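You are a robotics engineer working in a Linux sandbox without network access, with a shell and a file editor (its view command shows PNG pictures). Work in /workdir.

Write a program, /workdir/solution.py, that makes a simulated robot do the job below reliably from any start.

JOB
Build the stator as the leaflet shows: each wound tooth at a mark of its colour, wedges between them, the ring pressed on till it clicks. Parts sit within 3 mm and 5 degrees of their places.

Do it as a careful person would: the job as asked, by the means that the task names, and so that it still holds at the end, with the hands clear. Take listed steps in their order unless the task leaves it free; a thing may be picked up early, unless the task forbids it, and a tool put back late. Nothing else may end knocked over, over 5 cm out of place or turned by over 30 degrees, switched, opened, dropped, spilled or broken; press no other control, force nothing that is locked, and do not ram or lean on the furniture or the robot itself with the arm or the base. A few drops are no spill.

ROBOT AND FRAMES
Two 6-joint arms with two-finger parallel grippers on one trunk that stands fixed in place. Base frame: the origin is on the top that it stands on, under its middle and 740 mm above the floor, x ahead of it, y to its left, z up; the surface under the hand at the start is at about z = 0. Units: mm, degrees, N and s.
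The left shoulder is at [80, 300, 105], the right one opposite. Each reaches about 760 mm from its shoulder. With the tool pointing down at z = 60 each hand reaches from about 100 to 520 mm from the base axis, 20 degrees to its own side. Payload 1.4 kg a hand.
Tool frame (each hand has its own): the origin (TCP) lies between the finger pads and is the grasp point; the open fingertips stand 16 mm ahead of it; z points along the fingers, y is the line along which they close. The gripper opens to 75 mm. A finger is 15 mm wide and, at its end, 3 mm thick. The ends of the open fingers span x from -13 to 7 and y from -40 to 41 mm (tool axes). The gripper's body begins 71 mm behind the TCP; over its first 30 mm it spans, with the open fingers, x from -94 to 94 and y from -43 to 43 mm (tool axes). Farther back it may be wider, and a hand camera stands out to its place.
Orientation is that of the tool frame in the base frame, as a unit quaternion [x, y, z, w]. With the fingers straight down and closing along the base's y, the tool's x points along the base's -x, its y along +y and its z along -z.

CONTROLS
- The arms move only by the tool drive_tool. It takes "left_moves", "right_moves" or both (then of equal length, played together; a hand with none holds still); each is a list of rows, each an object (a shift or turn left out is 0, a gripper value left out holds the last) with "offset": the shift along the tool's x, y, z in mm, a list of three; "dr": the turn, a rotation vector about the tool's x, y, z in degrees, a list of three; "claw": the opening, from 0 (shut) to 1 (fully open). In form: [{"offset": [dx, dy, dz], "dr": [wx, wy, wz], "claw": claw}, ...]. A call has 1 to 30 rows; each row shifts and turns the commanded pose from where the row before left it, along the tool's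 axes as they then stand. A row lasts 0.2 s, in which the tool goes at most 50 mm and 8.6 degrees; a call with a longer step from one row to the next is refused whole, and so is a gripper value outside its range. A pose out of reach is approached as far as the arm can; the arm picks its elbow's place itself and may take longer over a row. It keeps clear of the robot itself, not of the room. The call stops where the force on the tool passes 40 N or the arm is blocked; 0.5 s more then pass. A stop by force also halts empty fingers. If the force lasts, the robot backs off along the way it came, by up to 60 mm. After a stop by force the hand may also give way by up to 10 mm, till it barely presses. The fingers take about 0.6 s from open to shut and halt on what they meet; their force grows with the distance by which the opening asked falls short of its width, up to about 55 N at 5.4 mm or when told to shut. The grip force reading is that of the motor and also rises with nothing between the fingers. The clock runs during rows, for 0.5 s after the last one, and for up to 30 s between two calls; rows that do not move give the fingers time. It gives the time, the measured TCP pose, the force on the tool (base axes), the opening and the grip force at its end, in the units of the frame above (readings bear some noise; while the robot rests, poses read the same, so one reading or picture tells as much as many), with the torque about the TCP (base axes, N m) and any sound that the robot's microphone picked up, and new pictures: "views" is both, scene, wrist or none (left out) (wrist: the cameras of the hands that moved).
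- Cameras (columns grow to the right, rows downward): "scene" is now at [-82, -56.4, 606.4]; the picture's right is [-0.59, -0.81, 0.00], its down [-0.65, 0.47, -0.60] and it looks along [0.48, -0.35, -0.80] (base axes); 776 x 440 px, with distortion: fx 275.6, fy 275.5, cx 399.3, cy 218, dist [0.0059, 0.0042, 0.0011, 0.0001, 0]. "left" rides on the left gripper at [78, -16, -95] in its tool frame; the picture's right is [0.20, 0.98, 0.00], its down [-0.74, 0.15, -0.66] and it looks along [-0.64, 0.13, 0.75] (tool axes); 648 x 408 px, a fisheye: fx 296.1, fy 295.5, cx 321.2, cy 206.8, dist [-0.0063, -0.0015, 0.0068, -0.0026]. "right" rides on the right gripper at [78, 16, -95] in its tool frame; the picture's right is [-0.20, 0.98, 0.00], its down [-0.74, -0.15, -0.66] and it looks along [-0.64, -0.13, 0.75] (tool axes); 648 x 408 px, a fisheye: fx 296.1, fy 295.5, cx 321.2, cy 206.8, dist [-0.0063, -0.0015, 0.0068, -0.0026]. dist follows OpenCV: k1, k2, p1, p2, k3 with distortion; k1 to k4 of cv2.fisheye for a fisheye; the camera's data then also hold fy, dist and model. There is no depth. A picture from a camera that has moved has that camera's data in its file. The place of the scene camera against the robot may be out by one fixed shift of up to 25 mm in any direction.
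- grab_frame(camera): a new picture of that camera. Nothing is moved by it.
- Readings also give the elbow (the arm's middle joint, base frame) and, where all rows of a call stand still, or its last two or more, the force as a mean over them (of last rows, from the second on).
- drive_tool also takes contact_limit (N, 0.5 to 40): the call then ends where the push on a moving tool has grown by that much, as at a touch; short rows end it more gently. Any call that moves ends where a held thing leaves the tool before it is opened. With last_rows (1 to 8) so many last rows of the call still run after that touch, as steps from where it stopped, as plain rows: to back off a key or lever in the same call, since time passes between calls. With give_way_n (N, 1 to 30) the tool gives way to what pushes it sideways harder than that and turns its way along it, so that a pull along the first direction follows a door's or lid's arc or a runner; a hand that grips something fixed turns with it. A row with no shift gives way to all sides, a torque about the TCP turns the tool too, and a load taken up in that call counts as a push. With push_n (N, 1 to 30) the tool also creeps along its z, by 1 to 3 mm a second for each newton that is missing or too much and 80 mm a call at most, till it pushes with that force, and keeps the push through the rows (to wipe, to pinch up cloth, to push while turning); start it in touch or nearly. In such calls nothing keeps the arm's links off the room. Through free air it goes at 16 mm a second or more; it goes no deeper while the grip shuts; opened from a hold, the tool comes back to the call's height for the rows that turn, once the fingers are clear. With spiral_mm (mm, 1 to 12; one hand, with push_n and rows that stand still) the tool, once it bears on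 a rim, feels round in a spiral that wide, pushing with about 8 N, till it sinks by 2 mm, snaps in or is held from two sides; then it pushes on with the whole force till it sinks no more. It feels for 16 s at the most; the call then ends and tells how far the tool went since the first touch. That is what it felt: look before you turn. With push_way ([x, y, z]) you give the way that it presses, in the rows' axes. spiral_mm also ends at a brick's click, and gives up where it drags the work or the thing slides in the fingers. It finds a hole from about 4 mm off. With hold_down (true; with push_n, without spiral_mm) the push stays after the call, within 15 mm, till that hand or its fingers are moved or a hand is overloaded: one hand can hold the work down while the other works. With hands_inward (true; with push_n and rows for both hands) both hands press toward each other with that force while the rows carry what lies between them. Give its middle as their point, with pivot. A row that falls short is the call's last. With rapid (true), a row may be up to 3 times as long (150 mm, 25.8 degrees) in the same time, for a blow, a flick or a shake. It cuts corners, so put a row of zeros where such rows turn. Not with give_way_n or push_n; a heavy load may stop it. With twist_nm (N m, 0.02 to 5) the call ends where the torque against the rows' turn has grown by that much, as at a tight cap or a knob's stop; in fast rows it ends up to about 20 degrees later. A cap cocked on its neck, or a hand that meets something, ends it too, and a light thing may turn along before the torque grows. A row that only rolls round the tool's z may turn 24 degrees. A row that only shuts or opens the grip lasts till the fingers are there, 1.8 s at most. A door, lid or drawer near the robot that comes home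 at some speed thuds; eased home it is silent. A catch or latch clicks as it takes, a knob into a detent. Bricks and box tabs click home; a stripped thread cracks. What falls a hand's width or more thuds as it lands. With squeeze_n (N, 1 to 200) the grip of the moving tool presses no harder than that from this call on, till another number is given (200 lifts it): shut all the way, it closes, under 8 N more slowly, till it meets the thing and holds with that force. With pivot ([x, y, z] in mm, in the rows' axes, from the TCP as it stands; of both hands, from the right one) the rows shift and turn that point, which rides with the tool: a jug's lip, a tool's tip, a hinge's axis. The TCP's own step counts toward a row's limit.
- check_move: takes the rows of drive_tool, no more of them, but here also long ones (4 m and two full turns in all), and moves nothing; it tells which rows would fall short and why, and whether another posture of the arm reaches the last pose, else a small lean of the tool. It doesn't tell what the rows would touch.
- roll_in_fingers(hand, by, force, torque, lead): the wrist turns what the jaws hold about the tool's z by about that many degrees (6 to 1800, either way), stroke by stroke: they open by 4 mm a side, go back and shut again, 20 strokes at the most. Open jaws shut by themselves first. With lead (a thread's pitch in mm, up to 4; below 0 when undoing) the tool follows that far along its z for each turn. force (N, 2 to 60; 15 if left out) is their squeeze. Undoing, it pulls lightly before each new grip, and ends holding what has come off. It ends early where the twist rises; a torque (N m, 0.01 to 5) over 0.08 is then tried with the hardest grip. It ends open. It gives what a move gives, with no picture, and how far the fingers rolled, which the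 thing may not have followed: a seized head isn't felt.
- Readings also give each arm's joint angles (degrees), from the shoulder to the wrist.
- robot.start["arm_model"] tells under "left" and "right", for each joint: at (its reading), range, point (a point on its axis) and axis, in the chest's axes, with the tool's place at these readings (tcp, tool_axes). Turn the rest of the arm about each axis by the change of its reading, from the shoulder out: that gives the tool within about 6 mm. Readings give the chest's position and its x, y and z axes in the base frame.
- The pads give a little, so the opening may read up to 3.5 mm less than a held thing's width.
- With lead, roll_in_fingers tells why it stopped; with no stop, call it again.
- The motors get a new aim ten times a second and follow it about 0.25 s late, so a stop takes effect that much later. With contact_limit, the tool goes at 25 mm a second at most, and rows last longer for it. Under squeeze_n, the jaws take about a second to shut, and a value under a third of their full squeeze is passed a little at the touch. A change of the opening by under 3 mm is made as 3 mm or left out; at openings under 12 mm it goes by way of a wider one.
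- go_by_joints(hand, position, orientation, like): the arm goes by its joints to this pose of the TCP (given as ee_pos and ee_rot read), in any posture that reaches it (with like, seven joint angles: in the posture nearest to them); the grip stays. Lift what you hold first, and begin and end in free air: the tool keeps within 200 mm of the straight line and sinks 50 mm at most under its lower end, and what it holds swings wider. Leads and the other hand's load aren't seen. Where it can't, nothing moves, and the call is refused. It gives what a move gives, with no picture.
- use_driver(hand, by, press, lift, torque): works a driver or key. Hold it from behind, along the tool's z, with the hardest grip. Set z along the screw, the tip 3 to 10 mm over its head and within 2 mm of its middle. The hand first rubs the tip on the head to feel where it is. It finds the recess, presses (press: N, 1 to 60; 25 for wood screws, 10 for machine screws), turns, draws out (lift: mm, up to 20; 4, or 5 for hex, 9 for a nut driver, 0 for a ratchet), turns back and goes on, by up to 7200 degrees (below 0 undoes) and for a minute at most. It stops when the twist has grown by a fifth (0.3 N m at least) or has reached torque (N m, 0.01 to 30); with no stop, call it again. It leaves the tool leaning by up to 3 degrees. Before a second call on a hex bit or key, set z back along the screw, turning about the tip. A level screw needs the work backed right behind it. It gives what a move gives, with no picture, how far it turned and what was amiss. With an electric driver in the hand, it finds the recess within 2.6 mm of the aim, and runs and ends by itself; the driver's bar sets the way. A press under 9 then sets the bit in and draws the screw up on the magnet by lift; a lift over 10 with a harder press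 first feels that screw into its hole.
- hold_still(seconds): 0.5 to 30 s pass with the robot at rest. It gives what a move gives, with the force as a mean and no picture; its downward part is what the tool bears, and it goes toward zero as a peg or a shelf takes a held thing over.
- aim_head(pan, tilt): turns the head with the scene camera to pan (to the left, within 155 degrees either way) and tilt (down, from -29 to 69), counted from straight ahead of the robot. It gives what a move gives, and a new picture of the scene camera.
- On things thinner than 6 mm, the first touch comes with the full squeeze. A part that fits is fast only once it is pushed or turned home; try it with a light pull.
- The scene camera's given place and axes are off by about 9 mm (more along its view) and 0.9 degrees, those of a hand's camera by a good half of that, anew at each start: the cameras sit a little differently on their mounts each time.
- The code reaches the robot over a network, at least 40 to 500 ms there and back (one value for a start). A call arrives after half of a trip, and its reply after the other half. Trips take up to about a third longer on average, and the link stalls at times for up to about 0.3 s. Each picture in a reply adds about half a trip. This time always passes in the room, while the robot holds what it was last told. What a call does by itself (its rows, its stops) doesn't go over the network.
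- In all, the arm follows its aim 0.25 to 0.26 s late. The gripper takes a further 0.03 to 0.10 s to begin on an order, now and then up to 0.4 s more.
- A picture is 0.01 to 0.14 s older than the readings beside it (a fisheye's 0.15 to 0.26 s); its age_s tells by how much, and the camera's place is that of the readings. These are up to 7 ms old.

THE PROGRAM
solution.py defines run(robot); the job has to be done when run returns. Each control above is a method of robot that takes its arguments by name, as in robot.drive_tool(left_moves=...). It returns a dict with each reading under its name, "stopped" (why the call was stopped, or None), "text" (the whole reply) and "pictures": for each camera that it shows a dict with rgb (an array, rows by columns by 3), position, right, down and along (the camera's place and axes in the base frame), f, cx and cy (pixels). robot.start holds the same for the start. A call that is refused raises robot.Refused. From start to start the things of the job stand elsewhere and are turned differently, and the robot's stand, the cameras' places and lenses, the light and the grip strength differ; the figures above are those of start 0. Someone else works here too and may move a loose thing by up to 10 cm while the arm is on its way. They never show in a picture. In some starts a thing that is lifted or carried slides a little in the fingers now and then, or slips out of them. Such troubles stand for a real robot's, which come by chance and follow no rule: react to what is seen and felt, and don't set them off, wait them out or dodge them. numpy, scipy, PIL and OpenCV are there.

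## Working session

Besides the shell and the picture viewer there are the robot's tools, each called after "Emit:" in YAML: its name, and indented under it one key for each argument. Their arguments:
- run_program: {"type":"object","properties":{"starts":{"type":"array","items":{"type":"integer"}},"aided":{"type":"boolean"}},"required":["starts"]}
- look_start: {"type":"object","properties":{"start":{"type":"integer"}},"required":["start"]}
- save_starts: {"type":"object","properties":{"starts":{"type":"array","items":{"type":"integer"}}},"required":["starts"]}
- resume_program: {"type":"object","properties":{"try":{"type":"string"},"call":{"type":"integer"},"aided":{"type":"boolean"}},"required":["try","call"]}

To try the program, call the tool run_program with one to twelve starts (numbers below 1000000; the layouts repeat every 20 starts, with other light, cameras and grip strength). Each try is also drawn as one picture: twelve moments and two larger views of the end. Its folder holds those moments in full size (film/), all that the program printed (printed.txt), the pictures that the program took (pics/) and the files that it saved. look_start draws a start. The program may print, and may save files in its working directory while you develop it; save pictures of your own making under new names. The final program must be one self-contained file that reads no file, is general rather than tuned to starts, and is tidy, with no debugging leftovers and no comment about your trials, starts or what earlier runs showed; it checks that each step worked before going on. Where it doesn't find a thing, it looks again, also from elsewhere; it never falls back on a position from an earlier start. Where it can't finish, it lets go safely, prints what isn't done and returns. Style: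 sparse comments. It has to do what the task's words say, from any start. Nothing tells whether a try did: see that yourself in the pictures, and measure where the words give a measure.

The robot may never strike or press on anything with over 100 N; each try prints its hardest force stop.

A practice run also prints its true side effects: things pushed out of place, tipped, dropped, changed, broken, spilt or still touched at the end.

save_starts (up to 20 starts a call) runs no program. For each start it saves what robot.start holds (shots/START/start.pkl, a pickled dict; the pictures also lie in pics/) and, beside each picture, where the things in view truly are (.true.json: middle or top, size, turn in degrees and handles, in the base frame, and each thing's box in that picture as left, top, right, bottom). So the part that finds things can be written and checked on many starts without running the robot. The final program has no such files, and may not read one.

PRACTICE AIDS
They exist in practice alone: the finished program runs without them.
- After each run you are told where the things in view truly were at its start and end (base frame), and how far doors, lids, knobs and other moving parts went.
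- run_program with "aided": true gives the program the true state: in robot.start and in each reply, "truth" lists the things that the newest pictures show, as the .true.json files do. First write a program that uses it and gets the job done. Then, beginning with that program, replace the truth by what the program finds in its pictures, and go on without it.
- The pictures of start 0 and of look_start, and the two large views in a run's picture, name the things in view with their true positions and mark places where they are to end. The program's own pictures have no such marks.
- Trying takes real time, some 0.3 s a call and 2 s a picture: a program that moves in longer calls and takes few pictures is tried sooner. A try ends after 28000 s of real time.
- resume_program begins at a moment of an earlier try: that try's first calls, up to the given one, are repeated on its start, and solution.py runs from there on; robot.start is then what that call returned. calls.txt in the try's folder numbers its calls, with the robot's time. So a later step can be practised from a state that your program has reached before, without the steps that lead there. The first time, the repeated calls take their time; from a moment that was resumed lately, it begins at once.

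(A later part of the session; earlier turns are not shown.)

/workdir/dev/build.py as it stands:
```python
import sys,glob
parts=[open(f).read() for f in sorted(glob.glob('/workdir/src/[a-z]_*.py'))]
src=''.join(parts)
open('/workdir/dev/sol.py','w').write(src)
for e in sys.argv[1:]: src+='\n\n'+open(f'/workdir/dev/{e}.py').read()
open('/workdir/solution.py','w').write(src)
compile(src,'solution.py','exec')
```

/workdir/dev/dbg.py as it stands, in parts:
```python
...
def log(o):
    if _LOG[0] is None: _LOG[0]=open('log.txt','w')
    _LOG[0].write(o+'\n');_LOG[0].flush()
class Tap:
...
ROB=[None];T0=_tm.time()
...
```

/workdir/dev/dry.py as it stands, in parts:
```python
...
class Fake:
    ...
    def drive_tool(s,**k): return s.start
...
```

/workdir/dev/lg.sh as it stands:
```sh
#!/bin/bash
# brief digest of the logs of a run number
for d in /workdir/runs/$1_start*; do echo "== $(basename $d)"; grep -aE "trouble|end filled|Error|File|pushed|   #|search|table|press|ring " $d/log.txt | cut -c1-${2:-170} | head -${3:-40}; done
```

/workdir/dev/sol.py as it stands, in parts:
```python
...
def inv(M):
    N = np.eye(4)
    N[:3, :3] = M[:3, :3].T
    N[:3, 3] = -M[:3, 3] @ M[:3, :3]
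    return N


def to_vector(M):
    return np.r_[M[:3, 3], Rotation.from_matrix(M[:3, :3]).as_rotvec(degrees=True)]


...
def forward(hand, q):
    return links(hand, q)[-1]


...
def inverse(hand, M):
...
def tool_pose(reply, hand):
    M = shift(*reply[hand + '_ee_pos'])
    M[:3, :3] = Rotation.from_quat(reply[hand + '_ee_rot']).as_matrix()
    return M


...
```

Emit:
run_program:
  starts: [40,45,49,51,54,50]
  aided: true

```text
start 40: the program ran to its end; ended at 708 s after 534 calls; force stops 0; side effects: none; picture: runs/032_start40/film.png
truly, at the start (base frame, mm): red wound tooth middle [407.0, -120.0, 34.0], turned 8.0 degrees; yellow wound tooth middle [345.0, 137.0, 34.0], turned 0.0 degrees; blue wound tooth middle [396.0, -17.0, 34.0], turned 3.0 degrees; red wound tooth middle [147.0, -78.0, 34.0], turned -19.0 degrees; yellow wound tooth middle [262.0, 113.0, 34.0], turned 30.0 degrees; blue wound tooth middle [353.0, 74.0, 34.0], turned 29.0 degrees; red wound tooth middle [174.0, -144.0, 34.0], turned -12.0 degrees; yellow wound tooth middle [217.0, 1.0, 34.0], turned 4.0 degrees; blue wound tooth middle [219.0, -54.0, 34.0], turned -2.0 degrees; cream spacer wedge middle [153.0, -437.0, 45.0], turned -123.0 degrees; cream spacer wedge middle [125.0, -481.0, 45.0], turned -123.0 degrees; cream spacer wedge middle [215.0, -415.0, 45.0], turned -123.0 degrees; cream spacer wedge middle [187.0, -458.0, 45.0], turned -123.0 degrees; cream spacer wedge middle [159.0, -502.0, 45.0], turned -123.0 degrees; cream spacer wedge middle [249.0, -436.0, 45.0], turned -123.0 degrees; cream spacer wedge middle [221.0, -480.0, 45.0], turned -123.0 degrees
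truly, at the end (base frame, mm): red wound tooth middle [384.0, -209.0, 42.0], turned 60.0 degrees; yellow wound tooth middle [345.0, -202.0, 42.0], turned 101.0 degrees; blue wound tooth middle [410.0, -240.0, 42.0], turned 20.0 degrees; red wound tooth middle [296.0, -260.0, 42.0], turned -178.0 degrees; yellow wound tooth middle [410.0, -280.0, 42.0], turned -20.0 degrees; blue wound tooth middle [311.0, -222.0, 42.0], turned 143.0 degrees; red wound tooth middle [384.0, -311.0, 42.0], turned -60.0 degrees; yellow wound tooth middle [311.0, -297.0, 42.0], turned -140.0 degrees; blue wound tooth middle [344.0, -318.0, 42.0], turned -100.0 degrees; cream spacer wedge middle [365.0, -201.0, 47.0], turned 79.0 degrees; cream spacer wedge middle [327.0, -209.0, 47.0], turned 121.0 degrees; cream spacer wedge middle [412.0, -260.0, 47.0], turned 0.0 degrees; cream spacer wedge middle [298.0, -280.0, 47.0], turned -160.0 degrees; cream spacer wedge middle [365.0, -317.0, 47.0], turned -80.0 degrees; cream spacer wedge middle [398.0, -297.0, 47.0], turned -40.0 degrees; cream spacer wedge middle [326.0, -311.0, 47.0], turned -119.0 degrees

start 45: the program ran to its end; ended at 1087 s after 778 calls; force stops 0; side effects: none; picture: runs/032_start45/film.png
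truly, at the start (base frame, mm): red wound tooth middle [410.0, -19.0, 34.0], turned 72.0 degrees; yellow wound tooth middle [91.0, 18.0, 34.0], turned 36.0 degrees; blue wound tooth middle [360.0, 28.0, 34.0], turned 14.0 degrees; red wound tooth middle [125.0, -112.0, 34.0], turned 68.0 degrees; yellow wound tooth middle [179.0, 55.0, 34.0], turned 34.0 degrees; blue wound tooth middle [177.0, 134.0, 34.0], turned 46.0 degrees; red wound tooth middle [231.0, -108.0, 34.0], turned 64.0 degrees; yellow wound tooth middle [250.0, 31.0, 34.0], turned -136.0 degrees; blue wound tooth middle [303.0, -177.0, 34.0], turned 56.0 degrees; cream spacer wedge middle [364.0, -463.0, 45.0], turned -11.0 degrees; cream spacer wedge middle [415.0, -473.0, 45.0], turned -11.0 degrees; cream spacer wedge middle [466.0, -483.0, 45.0], turned -11.0 degrees; cream spacer wedge middle [372.0, -424.0, 45.0], turned -11.0 degrees; cream spacer wedge middle [423.0, -434.0, 45.0], turned -11.0 degrees; cream spacer wedge middle [474.0, -444.0, 45.0], turned -11.0 degrees; cream spacer wedge middle [380.0, -384.0, 45.0], turned -11.0 degrees
truly, at the end (base frame, mm): red wound tooth middle [419.0, -88.0, 42.0], turned 105.0 degrees; yellow wound tooth middle [488.0, -121.0, 42.0], turned 25.0 degrees; blue wound tooth middle [469.0, -192.0, 42.0], turned -59.0 degrees; red wound tooth middle [394.0, -187.0, 42.0], turned -136.0 degrees; yellow wound tooth middle [429.0, -204.0, 42.0], turned -95.0 degrees; blue wound tooth middle [376.0, -150.0, 42.0], turned -175.0 degrees; red wound tooth middle [491.0, -160.0, 42.0], turned -15.0 degrees; yellow wound tooth middle [387.0, -112.0, 42.0], turned 145.0 degrees; blue wound tooth middle [460.0, -92.0, 42.0], turned 66.0 degrees; cream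 spacer wedge middle [149.0, -116.0, 39.0], turned -179.0 degrees; cream spacer wedge middle [410.0, -198.0, 47.0], turned -116.0 degrees; cream spacer wedge middle [490.0, -140.0, 47.0], turned 5.0 degrees; cream spacer wedge middle [386.0, -167.0, 47.0], turned -155.0 degrees; cream spacer wedge middle [475.0, -105.0, 47.0], turned 45.0 degrees; cream spacer wedge middle [401.0, -98.0, 47.0], turned 125.0 degrees; cream spacer wedge middle [378.0, -130.0, 47.0], turned 165.0 degrees
Not done: not every wedge is in place

start 49: the program ran to its end; ended at 382 s after 930 calls; force stops 0; side effects: none; picture: runs/032_start49/film.png
truly, at the start (base frame, mm): red wound tooth middle [464.0, 248.0, 34.0], turned -18.0 degrees; yellow wound tooth middle [166.0, 438.0, 34.0], turned 47.0 degrees; blue wound tooth middle [410.0, 405.0, 34.0], turned 13.0 degrees; yellow wound tooth middle [329.0, 519.0, 34.0], turned 8.0 degrees; blue wound tooth middle [450.0, 487.0, 34.0], turned -9.0 degrees; red wound tooth middle [261.0, 314.0, 34.0], turned -23.0 degrees; yellow wound tooth middle [293.0, 417.0, 34.0], turned -68.0 degrees; blue wound tooth middle [447.0, 345.0, 34.0], turned 12.0 degrees; cream spacer wedge middle [189.0, -37.0, 45.0], turned -116.0 degrees; cream spacer wedge middle [167.0, -84.0, 45.0], turned -116.0 degrees; cream spacer wedge middle [144.0, -131.0, 45.0], turned -116.0 degrees; cream spacer wedge middle [225.0, -54.0, 45.0], turned -116.0 degrees; cream spacer wedge middle [203.0, -101.0, 45.0], turned -116.0 degrees; cream spacer wedge middle [181.0, -148.0, 45.0], turned -116.0 degrees; cream spacer wedge middle [261.0, -72.0, 45.0], turned -116.0 degrees; cream spacer wedge middle [239.0, -119.0, 45.0], turned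 -116.0 degrees
truly, at the end (base frame, mm): red wound tooth middle [384.0, 89.0, 42.0], turned -59.0 degrees; yellow wound tooth middle [166.0, 438.0, 34.0], turned 47.0 degrees; blue wound tooth middle [410.0, 405.0, 34.0], turned 13.0 degrees; red wound tooth middle [150.0, 331.0, 34.0], turned 15.0 degrees; yellow wound tooth middle [329.0, 519.0, 34.0], turned 8.0 degrees; blue wound tooth middle [450.0, 487.0, 34.0], turned -9.0 degrees; red wound tooth middle [232.0, 365.0, 19.0], turned -17.0 degrees; yellow wound tooth middle [293.0, 417.0, 34.0], turned -68.0 degrees; blue wound tooth middle [447.0, 345.0, 34.0], turned 12.0 degrees; cream spacer wedge middle [189.0, -37.0, 45.0], turned -116.0 degrees; cream spacer wedge middle [167.0, -84.0, 45.0], turned -116.0 degrees; cream spacer wedge middle [144.0, -131.0, 45.0], turned -116.0 degrees; cream spacer wedge middle [225.0, -54.0, 45.0], turned -116.0 degrees; cream spacer wedge middle [203.0, -101.0, 45.0], turned -116.0 degrees; cream spacer wedge middle [181.0, -148.0, 45.0], turned -116.0 degrees; cream spacer wedge middle [261.0, -72.0, 45.0], turned -116.0 degrees
Not done: not every red tooth is in place

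start 51: the program ran to its end; ended at 493 s after 1372 calls; force stops 0; side effects: none; picture: runs/032_start51/film.png
truly, at the start (base frame, mm): red wound tooth middle [323.0, 163.0, 34.0], turned -33.0 degrees; yellow wound tooth middle [225.0, 395.0, 34.0], turned 19.0 degrees; blue wound tooth middle [419.0, 315.0, 34.0], turned 4.0 degrees; red wound tooth middle [164.0, 283.0, 34.0], turned 5.0 degrees; yellow wound tooth middle [281.0, 328.0, 34.0], turned -13.0 degrees; blue wound tooth middle [402.0, 433.0, 34.0], turned -11.0 degrees; red wound tooth middle [222.0, 205.0, 34.0], turned 26.0 degrees; yellow wound tooth middle [409.0, 250.0, 34.0], turned -140.0 degrees; blue wound tooth middle [403.0, 156.0, 34.0], turned 13.0 degrees; cream spacer wedge middle [146.0, -76.0, 45.0], turned -54.0 degrees; cream spacer wedge middle [176.0, -118.0, 45.0], turned -54.0 degrees; cream spacer wedge middle [207.0, -160.0, 45.0], turned -54.0 degrees; cream spacer wedge middle [178.0, -53.0, 45.0], turned -54.0 degrees; cream spacer wedge middle [208.0, -95.0, 45.0], turned -54.0 degrees; cream spacer wedge middle [239.0, -137.0, 45.0], turned -54.0 degrees; cream spacer wedge middle [210.0, -29.0, 45.0], turned -54.0 degrees
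truly, at the end (base frame, mm): red wound tooth middle [296.0, 41.0, 42.0], turned -177.0 degrees; yellow wound tooth middle [225.0, 395.0, 34.0], turned 19.0 degrees; blue wound tooth middle [419.0, 315.0, 34.0], turned 4.0 degrees; red wound tooth middle [164.0, 283.0, 34.0], turned 5.0 degrees; yellow wound tooth middle [281.0, 328.0, 34.0], turned -13.0 degrees; blue wound tooth middle [402.0, 433.0, 34.0], turned -11.0 degrees; red wound tooth middle [385.0, -11.0, 42.0], turned -61.0 degrees; yellow wound tooth middle [409.0, 250.0, 34.0], turned -140.0 degrees; blue wound tooth middle [403.0, 156.0, 34.0], turned 13.0 degrees; cream spacer wedge middle [146.0, -76.0, 45.0], turned -54.0 degrees; cream spacer wedge middle [176.0, -118.0, 45.0], turned -54.0 degrees; cream spacer wedge middle [207.0, -160.0, 45.0], turned -54.0 degrees; cream spacer wedge middle [178.0, -53.0, 45.0], turned -54.0 degrees; cream spacer wedge middle [208.0, -95.0, 45.0], turned -54.0 degrees; cream spacer wedge middle [239.0, -137.0, 45.0], turned -54.0 degrees; cream spacer wedge middle [210.0, -29.0, 45.0], turned -54.0 degrees
Not done: not every red tooth is in place

start 54: the program ran to its end; ended at 1199 s after 633 calls; force stops 1, the hardest at 54 N; side effects: none; picture: runs/032_start54/film.png
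truly, at the start (base frame, mm): red wound tooth middle [397.0, 10.0, 34.0], turned 67.0 degrees; yellow wound tooth middle [53.0, -94.0, 34.0], turned 49.0 degrees; blue wound tooth middle [297.0, 82.0, 34.0], turned 38.0 degrees; red wound tooth middle [222.0, -188.0, 34.0], turned 93.0 degrees; yellow wound tooth middle [186.0, -30.0, 34.0], turned 26.0 degrees; blue wound tooth middle [192.0, 95.0, 34.0], turned 69.0 degrees; red wound tooth middle [312.0, -116.0, 34.0], turned -169.0 degrees; yellow wound tooth middle [243.0, 37.0, 34.0], turned 1.0 degrees; blue wound tooth middle [259.0, -57.0, 34.0], turned 64.0 degrees; cream spacer wedge middle [354.0, -360.0, 45.0], turned -18.0 degrees; cream spacer wedge middle [404.0, -375.0, 45.0], turned -18.0 degrees; cream spacer wedge middle [453.0, -391.0, 45.0], turned -18.0 degrees; cream spacer wedge middle [366.0, -322.0, 45.0], turned -18.0 degrees; cream spacer wedge middle [416.0, -337.0, 45.0], turned -18.0 degrees; cream spacer wedge middle [465.0, -353.0, 45.0], turned -18.0 degrees; cream spacer wedge middle [378.0, -284.0, 45.0], turned -18.0 degrees
truly, at the end (base frame, mm): red wound tooth middle [393.0, -187.0, 42.0], turned -134.0 degrees; yellow wound tooth middle [488.0, -119.0, 42.0], turned 21.0 degrees; blue wound tooth middle [459.0, -92.0, 42.0], turned 64.0 degrees; red wound tooth middle [419.0, -88.0, 42.0], turned 105.0 degrees; yellow wound tooth middle [387.0, -111.0, 42.0], turned 147.0 degrees; blue wound tooth middle [469.0, -193.0, 42.0], turned -56.0 degrees; red wound tooth middle [492.0, -159.0, 42.0], turned -18.0 degrees; yellow wound tooth middle [430.0, -204.0, 42.0], turned -95.0 degrees; blue wound tooth middle [376.0, -149.0, 42.0], turned -173.0 degrees; cream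 spacer wedge middle [378.0, -129.0, 47.0], turned 167.0 degrees; cream spacer wedge middle [440.0, -88.0, 47.0], turned 85.0 degrees; cream spacer wedge middle [449.0, -198.0, 49.0], turned -76.0 degrees; cream spacer wedge middle [383.0, -168.0, 48.0], turned -154.0 degrees; cream spacer wedge middle [477.0, -102.0, 47.0], turned 43.0 degrees; cream spacer wedge middle [401.0, -96.0, 47.0], turned 126.0 degrees; cream spacer wedge middle [411.0, -196.0, 48.0], turned -115.0 degrees
Not done: not every ring is in place

start 50: the program ran to its end; ended at 1719 s after 1377 calls; force stops 0; side effects: none; picture: runs/032_start50/film.png
truly, at the start (base frame, mm): red wound tooth middle [436.0, 280.0, 34.0], turned -4.0 degrees; yellow wound tooth middle [153.0, 446.0, 34.0], turned 22.0 degrees; blue wound tooth middle [462.0, 358.0, 34.0], turned 35.0 degrees; red wound tooth middle [161.0, 310.0, 34.0], turned -105.0 degrees; yellow wound tooth middle [320.0, 512.0, 34.0], turned -49.0 degrees; blue wound tooth middle [464.0, 510.0, 34.0], turned -13.0 degrees; red wound tooth middle [293.0, 254.0, 34.0], turned -4.0 degrees; yellow wound tooth middle [277.0, 436.0, 34.0], turned -29.0 degrees; blue wound tooth middle [378.0, 379.0, 34.0], turned 115.0 degrees; cream spacer wedge middle [104.0, 14.0, 45.0], turned -86.0 degrees; cream spacer wedge middle [107.0, -38.0, 45.0], turned -86.0 degrees; cream spacer wedge middle [111.0, -90.0, 45.0], turned -86.0 degrees; cream spacer wedge middle [144.0, 17.0, 45.0], turned -86.0 degrees; cream spacer wedge middle [147.0, -35.0, 45.0], turned -86.0 degrees; cream spacer wedge middle [151.0, -87.0, 45.0], turned -86.0 degrees; cream spacer wedge middle [183.0, 20.0, 45.0], turned -86.0 degrees
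truly, at the end (base frame, mm): red wound tooth middle [385.0, 89.0, 42.0], turned -60.0 degrees; yellow wound tooth middle [153.0, 446.0, 34.0], turned 22.0 degrees; blue wound tooth middle [462.0, 358.0, 34.0], turned 35.0 degrees; red wound tooth middle [161.0, 310.0, 34.0], turned -105.0 degrees; yellow wound tooth middle [320.0, 512.0, 34.0], turned -49.0 degrees; blue wound tooth middle [464.0, 510.0, 34.0], turned -13.0 degrees; red wound tooth middle [296.0, 140.0, 42.0], turned -180.0 degrees; yellow wound tooth middle [277.0, 436.0, 34.0], turned -29.0 degrees; blue wound tooth middle [378.0, 379.0, 34.0], turned 115.0 degrees; cream spacer wedge middle [104.0, 14.0, 45.0], turned -86.0 degrees; cream spacer wedge middle [107.0, -38.0, 45.0], turned -86.0 degrees; cream spacer wedge middle [111.0, -90.0, 45.0], turned -86.0 degrees; cream spacer wedge middle [144.0, 17.0, 45.0], turned -86.0 degrees; cream spacer wedge middle [147.0, -35.0, 45.0], turned -86.0 degrees; cream spacer wedge middle [151.0, -87.0, 45.0], turned -86.0 degrees; cream spacer wedge middle [183.0, 20.0, 45.0], turned -86.0 degrees
Not done: not every red tooth is in place
```

```bash
cd /workdir; dev/lg.sh 032 200 30
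```

```text
== 032_start40
   #41 the right tool went since the first touch: [-1.4, -0.2, -10.1] | stopped in row 3 (right hand): it sank and bears again, or is held from two sides; the commanded pose is now the measured one
#49 s7 80s trouble the red tooth is not where it was @[172.2 -143.5 107.0]
   #118 the right tool went since the first touch: [-0.4, -0.3, -11.4] | stopped in row 3 (right hand): it sank and bears again, or is held from two sides; the commanded pose is now the measured one
#146 s24 213s plan yellow tooth [341.1 142.0] left w38 cost 0.0 roll -54 tilt 1 -> table [150.0 104.0]
#155 s25 229s plan yellow tooth [350.5 136.2] left w38 cost 0.0 roll -54 tilt 1 -> table [150.0 104.0]
#157 s26 233s plan yellow tooth [350.0 135.3] left w38 cost 0.0 roll -53 tilt 1 -> table [150.0 104.0]
#176 s26 248s plan yellow tooth [151.0 104.0] right w38 cost 0.0 roll 68 tilt 0 -> table [150.0 104.0]
#490 s81 603s plan ring [562.8 -461.3] right w16 cost 0.0 roll -86 tilt 1 -> seat 0
#492 s82 609s plan ring [558.6 -467.8] right w16 cost 0.0 roll -87 tilt 1 -> seat 0
#518 s86 647s ring 0.92 0.77 at [0.5 -1.1 -1.3 -0.1 0.0 0.0] dH [1.4 1.3 -1.7]
#523 s87 653s ring 0.97 0.67 at [0.9 -0.0 0.5 0.4 0.1 -0.0] dH [-0.3 -1.3 -0.3]
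#526 s87 657s press 1 [-0.4 -0.0 3.4 1.3 0.8 3.9] [0.4 -1.3 2.4 1.9 -0.3 5.1] None
#527 s87 659s press 4 [1.5 1.5 2.2 0.6 -1.5 8.1] [0.3 0.4 2.0 1.3 -1.6 8.2] None
   #528 heard: snap
#528 s87 662s press 8 [-0.1 1.5 -0.3 -1.8 3.9 8.4] [0.4 -0.8 0.7 0.6 0.3 10.8] snap
#534 s87 672s end filled [3, 3, 3, 9, 1] clicked True t 708  tooth min [-1.2 -0.5 0.0 0.2 0.0] max [0.3 0.5 0.0 3.2 0.0] wedge min [-0.6 -1.0 0.0 -0.8 0.0] max [3.0 0.6 0.0 1.2 0.0]
== 032_start45
   #42 the right tool went since the first touch: [-0.3, -0.2, 0.5]
#170 s22 228s plan yellow tooth [77.6 20.2] left w35 cost 15.2 roll -69 tilt 30 -> table [180.0 -31.0]
#174 s23 234s plan yellow tooth [88.9 37.5] left w35 cost 10.0 roll -70 tilt 21 -> table [180.0 -31.0]
#177 s24 237s plan yellow tooth [77.4 100.8] left w35 cost 8.0 roll -65 tilt 10 -> table [180.0 -31.0]
#181 s25 241s plan yellow tooth [80.2 102.5] left w35 cost 8.0 roll -66 tilt 10 -> table [180.0 -31.0]
   #237 the right tool went since the first touch: [0.4, -0.1, -0.2]
   #246 the right tool went since the first touch: [0.3, -0.6, 0.2]
   #255 the right tool went since the first touch: [0.3, -0.5, 0.3]
#257 s37 368s trouble the blue tooth does not go in @[361.5 -170.2 110.4]
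   #315 the right tool went since the first touch: [0.8, -1.2, 0.6]
   #324 the right tool went since the first touch: [-0.1, -0.7, 0.0]
   #333 the right tool went since the first touch: [0.0, -0.2, 0.3]
#335 s52 509s trouble the blue tooth does not go in @[463.6 -212.0 110.3]
   #388 the right tool went since the first touch: [0.6, -0.2, -1.0]
   #402 the right tool went since the first touch: [0.1, -0.5, 0.6]
#475 s80 709s trouble the wedge does not go in @[398.0 -214.1 150.5]
   #579 right hand out of reach, approached as far as the arm can: row 4 (row 4: joint 4 at its end (1 is at the shoulder); short by 21.0 mm and 2.0 degrees)
   #580 right hand out of reach, approached as far as the arm can: row 18 (row 18: joint 4 at its end (1 is at the shoulder); short by 14.0 mm and 8.0 degrees)
   #608 right hand out of reach, approached as far as the arm can: row 1 (row 1: joint 4 at its end (1 is at the shoulder); short by 8.0 mm and 2.0 degrees)
   #618 right hand out of reach, approached as far as the arm can: row 4 (row 4: joint 4 at its end (1 is at the shoulder); short by 13.0 mm and 1.0 degrees)
#619 s107 889s trouble the wedge does not go in @[479.7 -168.3 151.7]
#650 s115 927s trouble the wedge is not where it was @[267.2 212.6 113.7]
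#660 s117 941s trouble no way to bring a wedge to its place @
   #670 right hand out of reach, approached as far as the arm can: row 2 (row 2: the arm would meet the robot's body; short by 8.0 mm and 0.0 degrees)
   #671 right hand out of reach, approached as far as the arm can: row 1 (row 1: the arm would meet the robot's body; short by 11.0 mm and 1.0 degrees)
#756 s137 1048s trouble no way to bring a wedge to its place @[427.5 -99.4 120.3]
#758 s138 1052s trouble no way to bring a wedge to its place @
#759 s139 1054s trouble no way to bring a wedge to its place @
#760 s140 1057s trouble no way to bring a wedge to its place @
#761 s141 1060s trouble no way to bring a wedge to its place @
== 032_start49
#58 s4 60s trouble no way to bring a red tooth to its place @[203.7 366.0 109.1]
   #81 the left tool went since the first touch: [-0.4, -0.6, -0.7]
#175 s12 179s trouble no way to bring a red tooth to its place @
#244 s13 209s trouble no way to bring a red tooth to its place @
#312 s14 242s trouble no way to bring a red tooth to its place @
#380 s15 274s trouble no way to bring a red tooth to its place @
#449 s16 304s trouble no way to bring a red tooth to its place @
#518 s17 334s trouble no way to bring a red tooth to its place @
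#586 s18 366s trouble no way to bring a red tooth to its place @
#656 s19 397s trouble no way to bring a red tooth to its place @
#724 s20 429s trouble no way to bring a red tooth to its place @
#792 s21 461s trouble no way to bring a red tooth to its place @
#860 s22 495s trouble no way to bring a red tooth to its place @
#928 s23 526s trouble no way to bring a red tooth to its place @
#930 s24 536s end filled [1, 0, 0, 0, 0] clicked False t 157 teeth in 1
== 032_start50
#25 s2 49s search rin[436.9 -101.1] red[296.0 255.5] yel[154.9 446.1] red[162.5 309.9] yel[278.8 437.4] red[438.0 283.5] blu[379.4 382.2] yel[320.2 511.7] rack [152.7 -33.8]
#27 s3 55s search rin[436.9 -101.1] red[296.0 255.5] yel[154.9 446.1] red[162.5 309.9] yel[278.8 437.4] red[438.0 283.5] yel[320.2 511.7] blu[377.8 386.2] blu[461.0 367.6] rack [152.7 -33.8]
#29 s4 60s search rin[436.9 -101.1] red[296.0 255.5] yel[154.9 446.1] red[162.5 309.9] yel[278.8 437.4] red[438.0 283.5] yel[320.2 511.7] blu[377.8 386.2] blu[461.0 367.6] rack [152.7 -33.8]
#31 s5 66s search rin[436.9 -101.1] red[296.0 255.5] yel[154.9 446.1] red[162.5 309.9] yel[278.8 437.4] red[438.0 283.5] yel[320.2 511.7] blu[377.8 386.2] blu[461.0 367.6] blu[463.5 517.2] rack [152.7
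#179 s13 178s trouble no way to bring a red tooth to its place @
#182 s15 197s search rin[434.4 -102.3] red[160.0 307.9] yel[152.1 443.2] yel[276.3 435.2] blu[376.4 379.7] yel[317.2 508.5] rack [150.7 -35.0]
#184 s16 204s search rin[434.4 -102.3] red[160.0 307.9] yel[152.1 443.2] yel[276.3 435.2] blu[376.4 379.7] yel[317.2 508.5] rack [150.7 -35.0]
#186 s17 211s search rin[434.4 -102.3] red[160.0 307.9] yel[152.1 443.2] yel[276.3 435.2] blu[376.4 379.7] yel[317.2 508.5] blu[464.7 512.4] rack [150.7 -35.0]
#188 s18 219s search rin[434.4 -102.3] red[160.0 307.9] yel[152.1 443.2] yel[276.3 435.2] yel[317.2 508.5] blu[464.7 512.4] blu[377.5 382.1] rack [150.7 -35.0]
#190 s19 226s search rin[434.4 -102.3] red[160.0 307.9] yel[152.1 443.2] yel[276.3 435.2] yel[317.2 508.5] blu[464.7 512.4] blu[377.5 382.1] rack [150.7 -35.0]
#192 s20 233s search rin[434.4 -102.3] red[160.0 307.9] yel[152.1 443.2] yel[276.3 435.2] yel[317.2 508.5] blu[464.7 512.4] blu[377.5 382.1] rack [150.7 -35.0]
#194 s21 238s search rin[434.4 -102.3] red[160.0 307.9] yel[152.1 443.2] yel[276.3 435.2] yel[317.2 508.5] blu[464.7 512.4] blu[377.5 382.1] rack [150.7 -35.0]
#197 s22 244s search rin[434.4 -102.3] red[160.0 307.9] yel[152.1 443.2] yel[276.3 435.2] yel[317.2 508.5] blu[464.7 512.4] blu[377.5 382.1] rack [150.7 -35.0]
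#200 s23 250s search rin[434.4 -102.3] red[160.0 307.9] yel[152.1 443.2] yel[276.3 435.2] yel[317.2 508.5] blu[464.7 512.4] blu[377.5 382.1] rack [150.7 -35.0]
#202 s24 253s search rin[434.4 -102.3] red[160.0 307.9] yel[152.1 443.2] yel[276.3 435.2] yel[317.2 508.5] blu[464.7 512.4] blu[377.5 382.1] rack [150.7 -35.0]
#204 s25 259s search rin[434.4 -102.3] red[160.0 307.9] yel[152.1 443.2] yel[276.3 435.2] yel[317.2 508.5] blu[464.7 512.4] blu[377.5 382.1] rack [150.7 -35.0]
#206 s26 263s search rin[434.4 -102.3] red[160.0 307.9] yel[152.1 443.2] yel[276.3 435.2] yel[317.2 508.5] blu[464.7 512.4] blu[377.5 382.1] rack [150.7 -35.0]
#208 s27 266s search rin[434.4 -102.3] red[160.0 307.9] yel[152.1 443.2] yel[276.3 435.2] yel[317.2 508.5] blu[464.7 512.4] blu[377.5 382.1] rack [150.7 -35.0]
#210 s28 270s search rin[434.4 -102.3] red[160.0 307.9] yel[152.1 443.2] yel[276.3 435.2] yel[317.2 508.5] blu[464.7 512.4] blu[377.5 382.1] rack [150.7 -35.0]
#212 s29 273s search rin[434.4 -102.3] red[160.0 307.9] yel[152.1 443.2] yel[276.3 435.2] yel[317.2 508.5] blu[464.7 512.4] blu[377.5 382.1] rack [150.7 -35.0]
#214 s30 274s search rin[434.4 -102.3] red[160.0 307.9] yel[152.1 443.2] yel[276.3 435.2] yel[317.2 508.5] blu[464.7 512.4] blu[377.5 382.1] rack [150.7 -35.0]
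#289 s30 301s trouble no way to bring a red tooth to its place @
#292 s32 319s search rin[434.6 -102.4] yel[152.3 443.2] yel[277.6 436.4] red[160.2 307.9] yel[317.3 508.5] blu[376.1 380.1] rack [150.6 -35.3]
#294 s33 327s search rin[434.6 -102.4] yel[152.3 443.2] yel[277.6 436.4] red[160.2 307.9] yel[317.3 508.5] blu[376.1 380.1] rack [150.6 -35.3]
#296 s34 333s search rin[434.6 -102.4] yel[152.3 443.2] yel[277.6 436.4] red[160.2 307.9] yel[317.3 508.5] blu[376.1 380.1] blu[464.2 512.7] rack [150.6 -35.3]
#298 s35 341s search rin[434.6 -102.4] yel[152.3 443.2] yel[277.6 436.4] red[160.2 307.9] yel[317.3 508.5] blu[464.2 512.7] blu[377.6 382.5] rack [150.6 -35.3]
#300 s36 348s search rin[434.6 -102.4] yel[152.3 443.2] yel[277.6 436.4] red[160.2 307.9] yel[317.3 508.5] blu[464.2 512.7] blu[377.6 382.5] rack [150.6 -35.3]
#302 s37 354s search rin[434.6 -102.4] yel[152.3 443.2] yel[277.6 436.4] red[160.2 307.9] yel[317.3 508.5] blu[464.2 512.7] blu[377.6 382.5] rack [150.6 -35.3]
#304 s38 358s search rin[434.6 -102.4] yel[152.3 443.2] yel[277.6 436.4] red[160.2 307.9] yel[317.3 508.5] blu[464.2 512.7] blu[377.6 382.5] rack [150.6 -35.3]
#307 s39 364s search rin[434.6 -102.4] yel[152.3 443.2] yel[277.6 436.4] red[160.2 307.9] yel[317.3 508.5] blu[464.2 512.7] blu[377.6 382.5] rack [150.6 -35.3]
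== 032_start51
#165 s9 132s trouble no way to bring a red tooth to its place @
#275 s10 175s trouble no way to bring a red tooth to its place @
#385 s11 219s trouble no way to bring a red tooth to its place @
#495 s12 263s trouble no way to bring a red tooth to its place @
#605 s13 302s trouble no way to bring a red tooth to its place @
#715 s14 342s trouble no way to bring a red tooth to its place @
#825 s15 385s trouble no way to bring a red tooth to its place @
#934 s16 428s trouble no way to bring a red tooth to its place @
#1040 s17 470s trouble no way to bring a red tooth to its place @
#1150 s18 516s trouble no way to bring a red tooth to its place @
#1260 s19 556s trouble no way to bring a red tooth to its place @
#1370 s20 597s trouble no way to bring a red tooth to its place @
#1372 s21 610s end filled [2, 0, 0, 0, 0] clicked False t 122 teeth in 2
== 032_start54
   #114 the right tool went since the first touch: [-1.0, 1.9, -9.2]
#433 s74 645s plan ring [730.1 -255.6] right w16 cost 11.9 roll -20 tilt 41 -> seat 0
#435 s75 649s plan ring [732.6 -259.9] right w16 cost 13.5 roll -107 tilt 42 -> seat 0
#437 s76 654s plan ring [728.2 -257.2] right w16 cost 12.5 roll -105 tilt 41 -> seat 0
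   #448 stopped in row 11 (right hand): the held thing left the tool; the commanded pose is now the measured one
#449 s77 673s trouble the ring has slipped out @[395.8 -152.7 96.5]
   #451 right hand out of reach, approached as far as the arm can: row 12 (row 12: joint 4 at its end (1 is at the shoulder); short by 27.0 mm and 4.0 degrees) | heard: thud
#454 s79 685s search rin[223.1 151.6] rack False
#455 s79 686s plan ring [223.1 151.6] right w16 cost 0.0 roll 34 tilt 3 -> seat 0
#458 s80 692s plan ring [219.3 154.3] right w16 cost 0.0 roll 33 tilt 2 -> seat 0
   #476 the right tool went since the first touch: [-0.2, -0.9, -0.9]
   #485 the right tool went since the first touch: [1.1, 0.4, 0.1]
   #495 the right tool went since the first touch: [0.8, -0.5, 1.3]
#497 s99 895s trouble the ring does not go in @[363.4 -162.3 97.3]
   #501 right hand out of reach, approached as far as the arm can: row 2 (row 2: the arm would meet the robot's body; short by 5.0 mm and 0.0 degrees)
#506 s101 930s plan ring [152.9 -120.0] right w16 cost 0.0 roll 45 tilt 0 -> seat 0
#508 s102 936s plan ring [150.0 -114.4] right w16 cost 0.0 roll 44 tilt 2 -> seat 0
   #523 the right tool went since the first touch: [2.7, -0.3, -1.9]
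   #533 the right tool went since the first touch: [2.2, 0.2, 1.9]
   #547 the right tool went since the first touch: [2.0, -0.4, 1.5]
#549 s116 1192s trouble the ring does not go in @[431.2 -233.0 96.2]
   #550 right hand out of reach, approached as far as the arm can: row 13 (row 13: the arm would meet the robot's body; short by 19.0 mm and 0.0 degrees)
   #551 right hand out of reach, approached as far as the arm can: row 3 (row 3: the arm would meet the robot's body; short by 3.0 mm and 1.0 degrees)
#552 s117 1203s trouble the way is blocked @[114.8 -56.1 121.0]
   #554 right hand out of reach, approached as far as the arm can: row 1 (row 1: the arm would meet the robot's body; short by 13.0 mm and 1.0 degrees)
#557 s118 1213s plan ring [131.6 18.2] right w16 cost 0.0 roll 31 tilt 2 -> seat 0
#560 s120 1220s trouble the ring is not where it was @[213.8 21.9 106.9]
#563 s121 1228s plan ring [131.2 18.0] right w16 cost 0.0 roll 29 tilt 2 -> seat 0
#566 s123 1235s trouble the ring is not where it was @[210.8 24.5 112.7]
#569 s124 1243s plan ring [131.3 18.1] right w16 cost 0.0 roll 29 tilt 2 -> seat 0
```

```bash
cd /workdir; grep -av "check " runs/032_start45/log.txt | awk -F'[# ]' '($2>=205 && $2<=262) || /survey/' | cut -c1-210 | head -42; grep -a "TRUE" runs/032_start45/log.txt | cut -c1-150 | head -9
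```

```text
#23 s1 38s survey yel[240.5 29.9] red[224.2 -107.5] red[399.7 -16.0] red[118.1 -112.2] rin[718.4 -256.6] yel[82.3 15.4] yel[168.6 53.5] blu[297.3 -174.7] blu[165.9 131.2] blu[350.1 29.4] rack [423.4 -431.2] sta
#205 s27 267s heldback [0.3 0.8 -0.6 0.8 -1.5 -0.2] [-6.1 -3.9 -4.4]
#212 s28 273s sight 0.88 dhold [-0.0 0.2 -0.0 0.2 -0.0 0.1] H 0.93 dH [0.4 2.1 0.6]
#219 s28 279s heldback [0.2 -1.6 2.4 -1.9 -0.5 -0.1] [6.1 4.1 -0.2]
#219 s28 279s down depth 15.1 of 16.1 nose [0.4 0.7] rot [0.0 0.5 0.0] F [6.1 4.1 -0.2]
#222 s29 282s confirm 0.92 88 89 55 34 33 38 33 15 at [-0.2 0.5 -0.5 -0.2 0.1 -1.6] TRUE z 42.0 dyaw -0 tilt 0
#222 s29 282s plan blue tooth [362.3 22.9] right w38 cost 0.0 roll 55 tilt 1 -> seat 80
#224 s30 284s inspect 0.55 [360.3 23.8 -0.8] yaw 12 tilt 1 moved 1
#224 s30 286s plan blue tooth [361.2 23.1] right w38 cost 0.0 roll 53 tilt 1 -> seat 80
#226 s30 289s heldback [0.3 -1.7 1.6 -1.3 -0.2 -0.3] [3.9 4.9 1.3]
#228 s30 290s grip w 38.1 off [0.1 -0.4 2.1]
#229 s30 292s heldback [0.2 -2.1 1.4 -0.7 0.1 -0.2] [1.2 0.5 -1.6]
#231 s31 298s sight 0.87 dhold [0.7 -2.5 5.2 -0.1 -0.4 0.7] H 0.90 dH [-2.9 3.2 -1.2]
#234 s32 301s sight 0.81 dhold [0.1 0.0 0.1 0.2 -0.2 0.1] H 0.89 dH [-1.4 3.0 -0.8]
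#236 s32 303s heldback [0.2 1.0 1.9 -1.5 -0.6 0.5] [1.6 -0.8 5.9]
#236 s32 303s down depth 3.4 of 11.0 nose [-2.3 -1.7] rot [-0.3 0.5 -0.1] F [1.6 -0.8 5.9]
#237 s32 317s down depth 5.0 of 11.0 nose [-3.5 0.0] rot [-4.0 1.6 1.7] F [0.7 2.3 6.8]
#238 s32 319s heldback [0.0 -1.0 -3.4 1.8 2.4 0.8] [-2.8 -0.8 -5.2]
#239 s33 320s sight 0.85 dhold [-0.1 -0.5 -0.2 -0.7 0.1 -0.2] H 0.84 dH [-2.2 5.3 -1.2]
#240 s33 322s heldback [-0.0 -1.9 -2.5 1.0 2.3 1.4] [-1.9 -0.1 -3.9]
#241 s33 323s heldback [0.2 0.1 0.2 -0.9 2.3 1.2] [0.5 0.0 8.2]
#242 s33 324s heldback [0.3 1.5 0.1 -1.0 2.3 0.9] [-4.0 -0.5 9.8]
#243 s34 325s sight 0.85 dhold [-0.1 0.1 0.4 0.4 0.1 0.0] H 0.89 dH [-0.8 3.8 -3.0]
#244 s34 326s heldback [0.3 1.8 -0.5 -1.6 2.8 0.9] [-6.2 -1.3 8.7]
#245 s34 327s heldback [0.3 3.5 2.0 -3.6 2.0 0.5] [-4.5 -1.6 21.2]
#245 s34 327s down depth -9.0 of 10.9 nose [2.3 9.4] rot [1.3 1.4 -0.7] F [-4.5 -1.6 21.2]
#246 s34 343s down depth -11.0 of 10.9 nose [3.2 9.9] rot [0.4 1.3 0.7] F [-1.0 -0.1 7.4]
#247 s34 344s heldback [-0.2 -0.9 -3.3 0.3 2.2 0.9] [-3.2 -1.6 -4.4]
#248 s35 345s sight 0.89 dhold [-0.2 1.0 0.0 1.3 0.4 -0.2] H 0.84 dH [0.2 5.5 -1.2]
#249 s35 346s heldback [-0.7 -2.3 -1.9 -0.9 3.0 1.5] [1.9 1.5 -1.9]
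#250 s35 347s heldback [-0.3 0.4 0.1 -2.1 2.2 1.4] [2.2 -1.3 11.4]
#251 s35 348s heldback [0.1 1.7 -0.9 -2.2 1.6 1.0] [-1.3 -2.1 9.4]
#252 s36 349s sight 0.87 dhold [0.0 -0.1 0.1 -0.2 -0.0 -0.1] H 0.84 dH [0.6 3.8 -3.2]
#253 s36 350s heldback [0.6 1.6 -0.3 -3.1 1.5 0.7] [-2.8 -4.4 10.1]
#254 s36 352s heldback [0.9 3.6 2.0 -5.1 1.1 0.6] [-0.8 -5.5 22.9]
#254 s36 352s down depth -10.3 of 10.9 nose [9.5 7.6] rot [0.7 -0.1 -0.8] F [-0.8 -5.5 22.9]
#255 s36 366s down depth -12.4 of 10.9 nose [10.5 9.0] rot [-0.4 -0.6 -0.4] F [0.7 0.0 6.4]
#256 s36 367s heldback [0.0 -1.5 -2.4 -0.5 1.7 -0.4] [-2.7 -1.3 -3.9]
#257 s37 368s trouble the blue tooth does not go in @[361.5 -170.2 110.4]
#261 s37 376s heldback [0.2 1.4 1.0 -1.6 0.5 -0.4] [1.0 -1.4 3.5]
#266 s38 385s survey rin[723.7 -272.9] blu[302.3 -190.7] blu[171.0 114.9] blu[178.0 -50.9] rack [428.4 -447.5] state [-2.3 0.2 -0.1 -2.6 0.5 2.0 -2.5 -0.5 1.2 1.6 0.1 -2.1 432.7 -158.2 103.1]
#344 s53 524s survey rin[724.2 -271.7] blu[303.4 -189.7] blu[231.9 23.7] rack [430.4 -446.0] state [-2.2 0.1 -0.0 -2.6 0.5 1.9 -2.4 -0.2 0.7 1.8 0.1 -2.2 433.1 -157.5 103.2]
#46 s5 83s confirm 0.96 59 58 39 37 37 31 24 20 at [-0.0 0.6 -1.5 0.6 0.1 2.2] TRUE z 42.0 dyaw 1 tilt 0
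#65 s10 125s confirm 0.94 88 88 55 44 37 34 23 14 at [-0.0 -0.4 -0.6 0.3 -0.3 -1.1] TRUE z 42.0 dyaw -2 tilt 0
#88 s14 154s confirm 0.97 61 57 32 33 35 31 24 19 at [0.1 0.7 -1.9 -0.2 0.1 2.0] TRUE z 42.0 dyaw 1 tilt 0
#109 s18 180s confirm 0.94 85 86 62 34 38 26 29 19 at [0.6 0.4 -1.0 -0.3 -0.0 -0.9] TRUE z 42.0 dyaw -1 tilt 0
#134 s22 207s confirm 0.92 75 75 74 40 41 32 27 21 at [-0.2 -0.3 -0.2 0.2 -0.2 1.1] TRUE z 42.0 dyaw 1 tilt 0
#222 s29 282s confirm 0.92 88 89 55 34 33 38 33 15 at [-0.2 0.5 -0.5 -0.2 0.1 -1.6] TRUE z 42.0 dyaw -0 tilt 0
#290 s43 415s confirm 0.89 77 75 38 21 28 26 24 18 at [0.0 0.4 -1.3 0.1 -0.1 0.5] TRUE z 42.0 dyaw 3 tilt 0
#368 s58 553s confirm 0.85 87 88 84 29 26 25 25 16 at [0.0 -0.1 -0.9 -0.1 0.4 0.2] TRUE z 42.0 dyaw 2 tilt 0
#411 s67 634s confirm 0.94 91 92 36 36 31 28 27 21 at [-0.2 -0.0 -0.1 -0.2 0.0 -0.2] TRUE z 42.0 dyaw 2 tilt 0
```

```bash
cd /workdir; for d in runs/032_*; do echo $d $(grep -ac heldback $d/log.txt) $(grep -ac " grip " $d/log.txt); done; grep -av "check " runs/032_start45/log.txt | sed -n 2,34p | cut -c1-150; head -c 600 runs/032_start45/calls.txt | head -5; ls runs/032_start45 | grep -v "^[sv]" 
```

```text
runs/032_start40 12 20
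runs/032_start45 115 22
runs/032_start49 1 1
runs/032_start50 1 2
runs/032_start51 0 2
runs/032_start54 60 22
#24 s1 42s plan red tooth [118.1 -112.2] right w38 cost 0.0 roll 79 tilt 0 -> seat 120
#26 s2 46s inspect 0.55 [113.1 -107.9 -2.8] yaw 69 tilt 1 moved 7
#27 s2 48s plan red tooth [113.9 -107.8] right w38 cost 0.0 roll 76 tilt 1 -> seat 120
#31 s2 50s grip w 38.1 off [0.5 -0.3 2.3]
#34 s3 58s sight 0.82 dhold [0.8 1.5 5.5 0.1 -0.6 -0.0] H 0.95 dH [-4.9 2.1 -1.0]
#39 s4 62s sight 0.85 dhold [0.0 0.0 -0.1 -0.2 -0.0 0.0] H 0.98 dH [-2.0 3.5 -1.1]
#41 s4 64s heldback [0.1 0.8 1.4 -1.1 0.4 0.3] [0.8 0.2 1.9]
#41 s4 64s down depth 6.0 of 10.9 nose [-1.9 -0.0] rot [0.2 0.3 0.2] F [0.8 0.2 1.9]
   #42 the right tool went since the first touch: [-0.3, -0.2, 0.5]
#42 s4 80s down depth 13.8 of 10.9 nose [-0.8 1.2] rot [-0.6 1.0 2.4] F [-0.1 -0.3 6.9]
#44 s4 81s heldback [-0.1 -1.4 -2.2 2.2 0.3 0.1] [-2.9 -0.3 -2.0]
#45 s4 81s heldback [-0.1 -0.9 -1.9 2.1 0.3 0.2] [-2.8 -0.2 -1.1]
#46 s5 83s confirm 0.96 59 58 39 37 37 31 24 20 at [-0.0 0.6 -1.5 0.6 0.1 2.2] TRUE z 42.0 dyaw 1 tilt 0
#46 s5 83s plan red tooth [399.7 -16.0] right w38 cost 2.2 roll -49 tilt 0 -> seat 0
#48 s6 85s inspect 0.59 [402.9 -16.1 -0.1] yaw 74 tilt 0 moved 3
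#48 s6 96s plan red tooth [403.0 -15.5] right w38 cost 2.5 roll -53 tilt 10 -> seat 0
#49 s6 99s heldback [-0.1 -1.2 1.3 -1.1 -0.4 0.2] [4.6 3.9 2.0]
#50 s7 100s inspect 0.58 [406.1 -17.9 -0.2] yaw 73 tilt 0 moved 4
#50 s7 108s plan red tooth [406.1 -17.2] right w38 cost 4.0 roll -56 tilt 20 -> seat 0
#54 s7 114s grip w 38.1 off [-0.0 -1.0 -0.1]
#57 s8 117s sight 0.86 dhold [0.0 -0.6 1.3 0.9 0.2 -0.3] H 0.97 dH [-0.9 -4.1 2.3]
#60 s9 120s sight 0.81 dhold [0.1 -0.2 0.3 -0.4 -0.0 0.2] H 0.94 dH [1.1 -3.4 1.3]
#62 s9 123s down depth 13.6 of 13.1 nose [-1.5 -0.9] rot [-0.2 -0.1 -0.4] F [0.8 0.8 -1.0]
#65 s10 125s confirm 0.94 88 88 55 44 37 34 23 14 at [-0.0 -0.4 -0.6 0.3 -0.3 -1.1] TRUE z 42.0 dyaw -2 tilt 0
#65 s10 126s plan red tooth [221.0 -103.4] right w38 cost 2.3 roll 105 tilt 10 -> seat -120
#67 s11 129s inspect 0.56 [216.9 -104.8 -0.7] yaw 66 tilt 1 moved 4
#67 s11 132s plan red tooth [216.8 -104.5] right w38 cost 2.2 roll 104 tilt 10 -> seat -120
#70 s11 135s grip w 38.1 off [-1.3 -0.1 1.5]
#73 s12 140s sight 0.93 dhold [0.5 -1.3 0.9 1.1 -0.2 -0.5] H 0.93 dH [-1.0 -3.3 0.5]
#74 s12 141s heldback [0.1 0.6 -1.5 1.2 -0.3 -0.2] [5.7 1.3 -0.6]
#75 s12 141s heldback [-0.3 0.6 -2.1 1.1 -0.2 0.5] [-2.6 -0.4 -4.8]
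#76 s12 142s heldback [-0.3 1.4 -1.6 -1.0 0.4 0.5] [2.6 1.0 -0.9]
#77 s12 143s heldback [-0.3 1.1 -1.6 -1.5 0.3 0.4] [-4.6 -2.4 -4.2]
1 1.4 s drive_tool
2 1.6 s grab_frame
3 2.7 s drive_tool
4 2.8 s grab_frame
5 3.9 s drive_tool
calls.txt
film
film.png
log.txt
pics
printed.txt
```

```bash
cd /workdir; export OMP_NUM_THREADS=1; cat > dev/x_fric.py <<'E'
def run(robot):
    ROB[0]=Tap(robot);H=('left','right');data=[]
    cmd={h:inverse(h,tool_pose(robot.start,h)) for h in H}
    def go(q,n=4):
        mv={}
        for h in H:
            Ps=[forward(h,cmd[h]+(q-cmd[h])*k/n) for k in range(n+1)]
            mv[h+'_moves']=[{'offset':s[:3].tolist(),'dr':s[3:].tolist()} for s in [to_vector(inv(A)@B) for A,B in zip(Ps,Ps[1:])]];cmd[h]=q.copy()
        r=ROB[0].drive_tool(**mv)
        out=[q-inverse(h,tool_pose(r,h)) for h in H];data.append((q,out));return np.array(out)
    go(np.array([0,0,70,80,0,0.]),20)
    for q in ([0,-25,60,80,0,0],[0,-15,115,72,0,40],[0,5,95,75,0,-40],[0,22,70,80,0,0],[0,35,40,80,0,0]):
        q=np.array(q,float);go(q,20);U=[];D=[]
        for k in range(2):
            U.append(go(q+3));D.append(go(q-3))
        P=(np.mean(U,0)-np.mean(D,0))/2;S=(np.mean(U,0)+np.mean(D,0))/2
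        np.set_printoptions(precision=2)
        log('r %.0f z %.0f play %s %s  sag %s %s'%(forward('left',q)[0,3]-60,forward('left',q)[2,3],P[0],P[1],S[0].round(1),S[1].round(1)))
    q=np.array([0,22,70,80,0,0.]);go(q+3,10)
    log('creep down '+'\n'.join(str(go(q+3-.5*k,1)[1]) for k in range(1,13)))
E
python dev/build.py dbg x_fric
```

```text
(no output)
```

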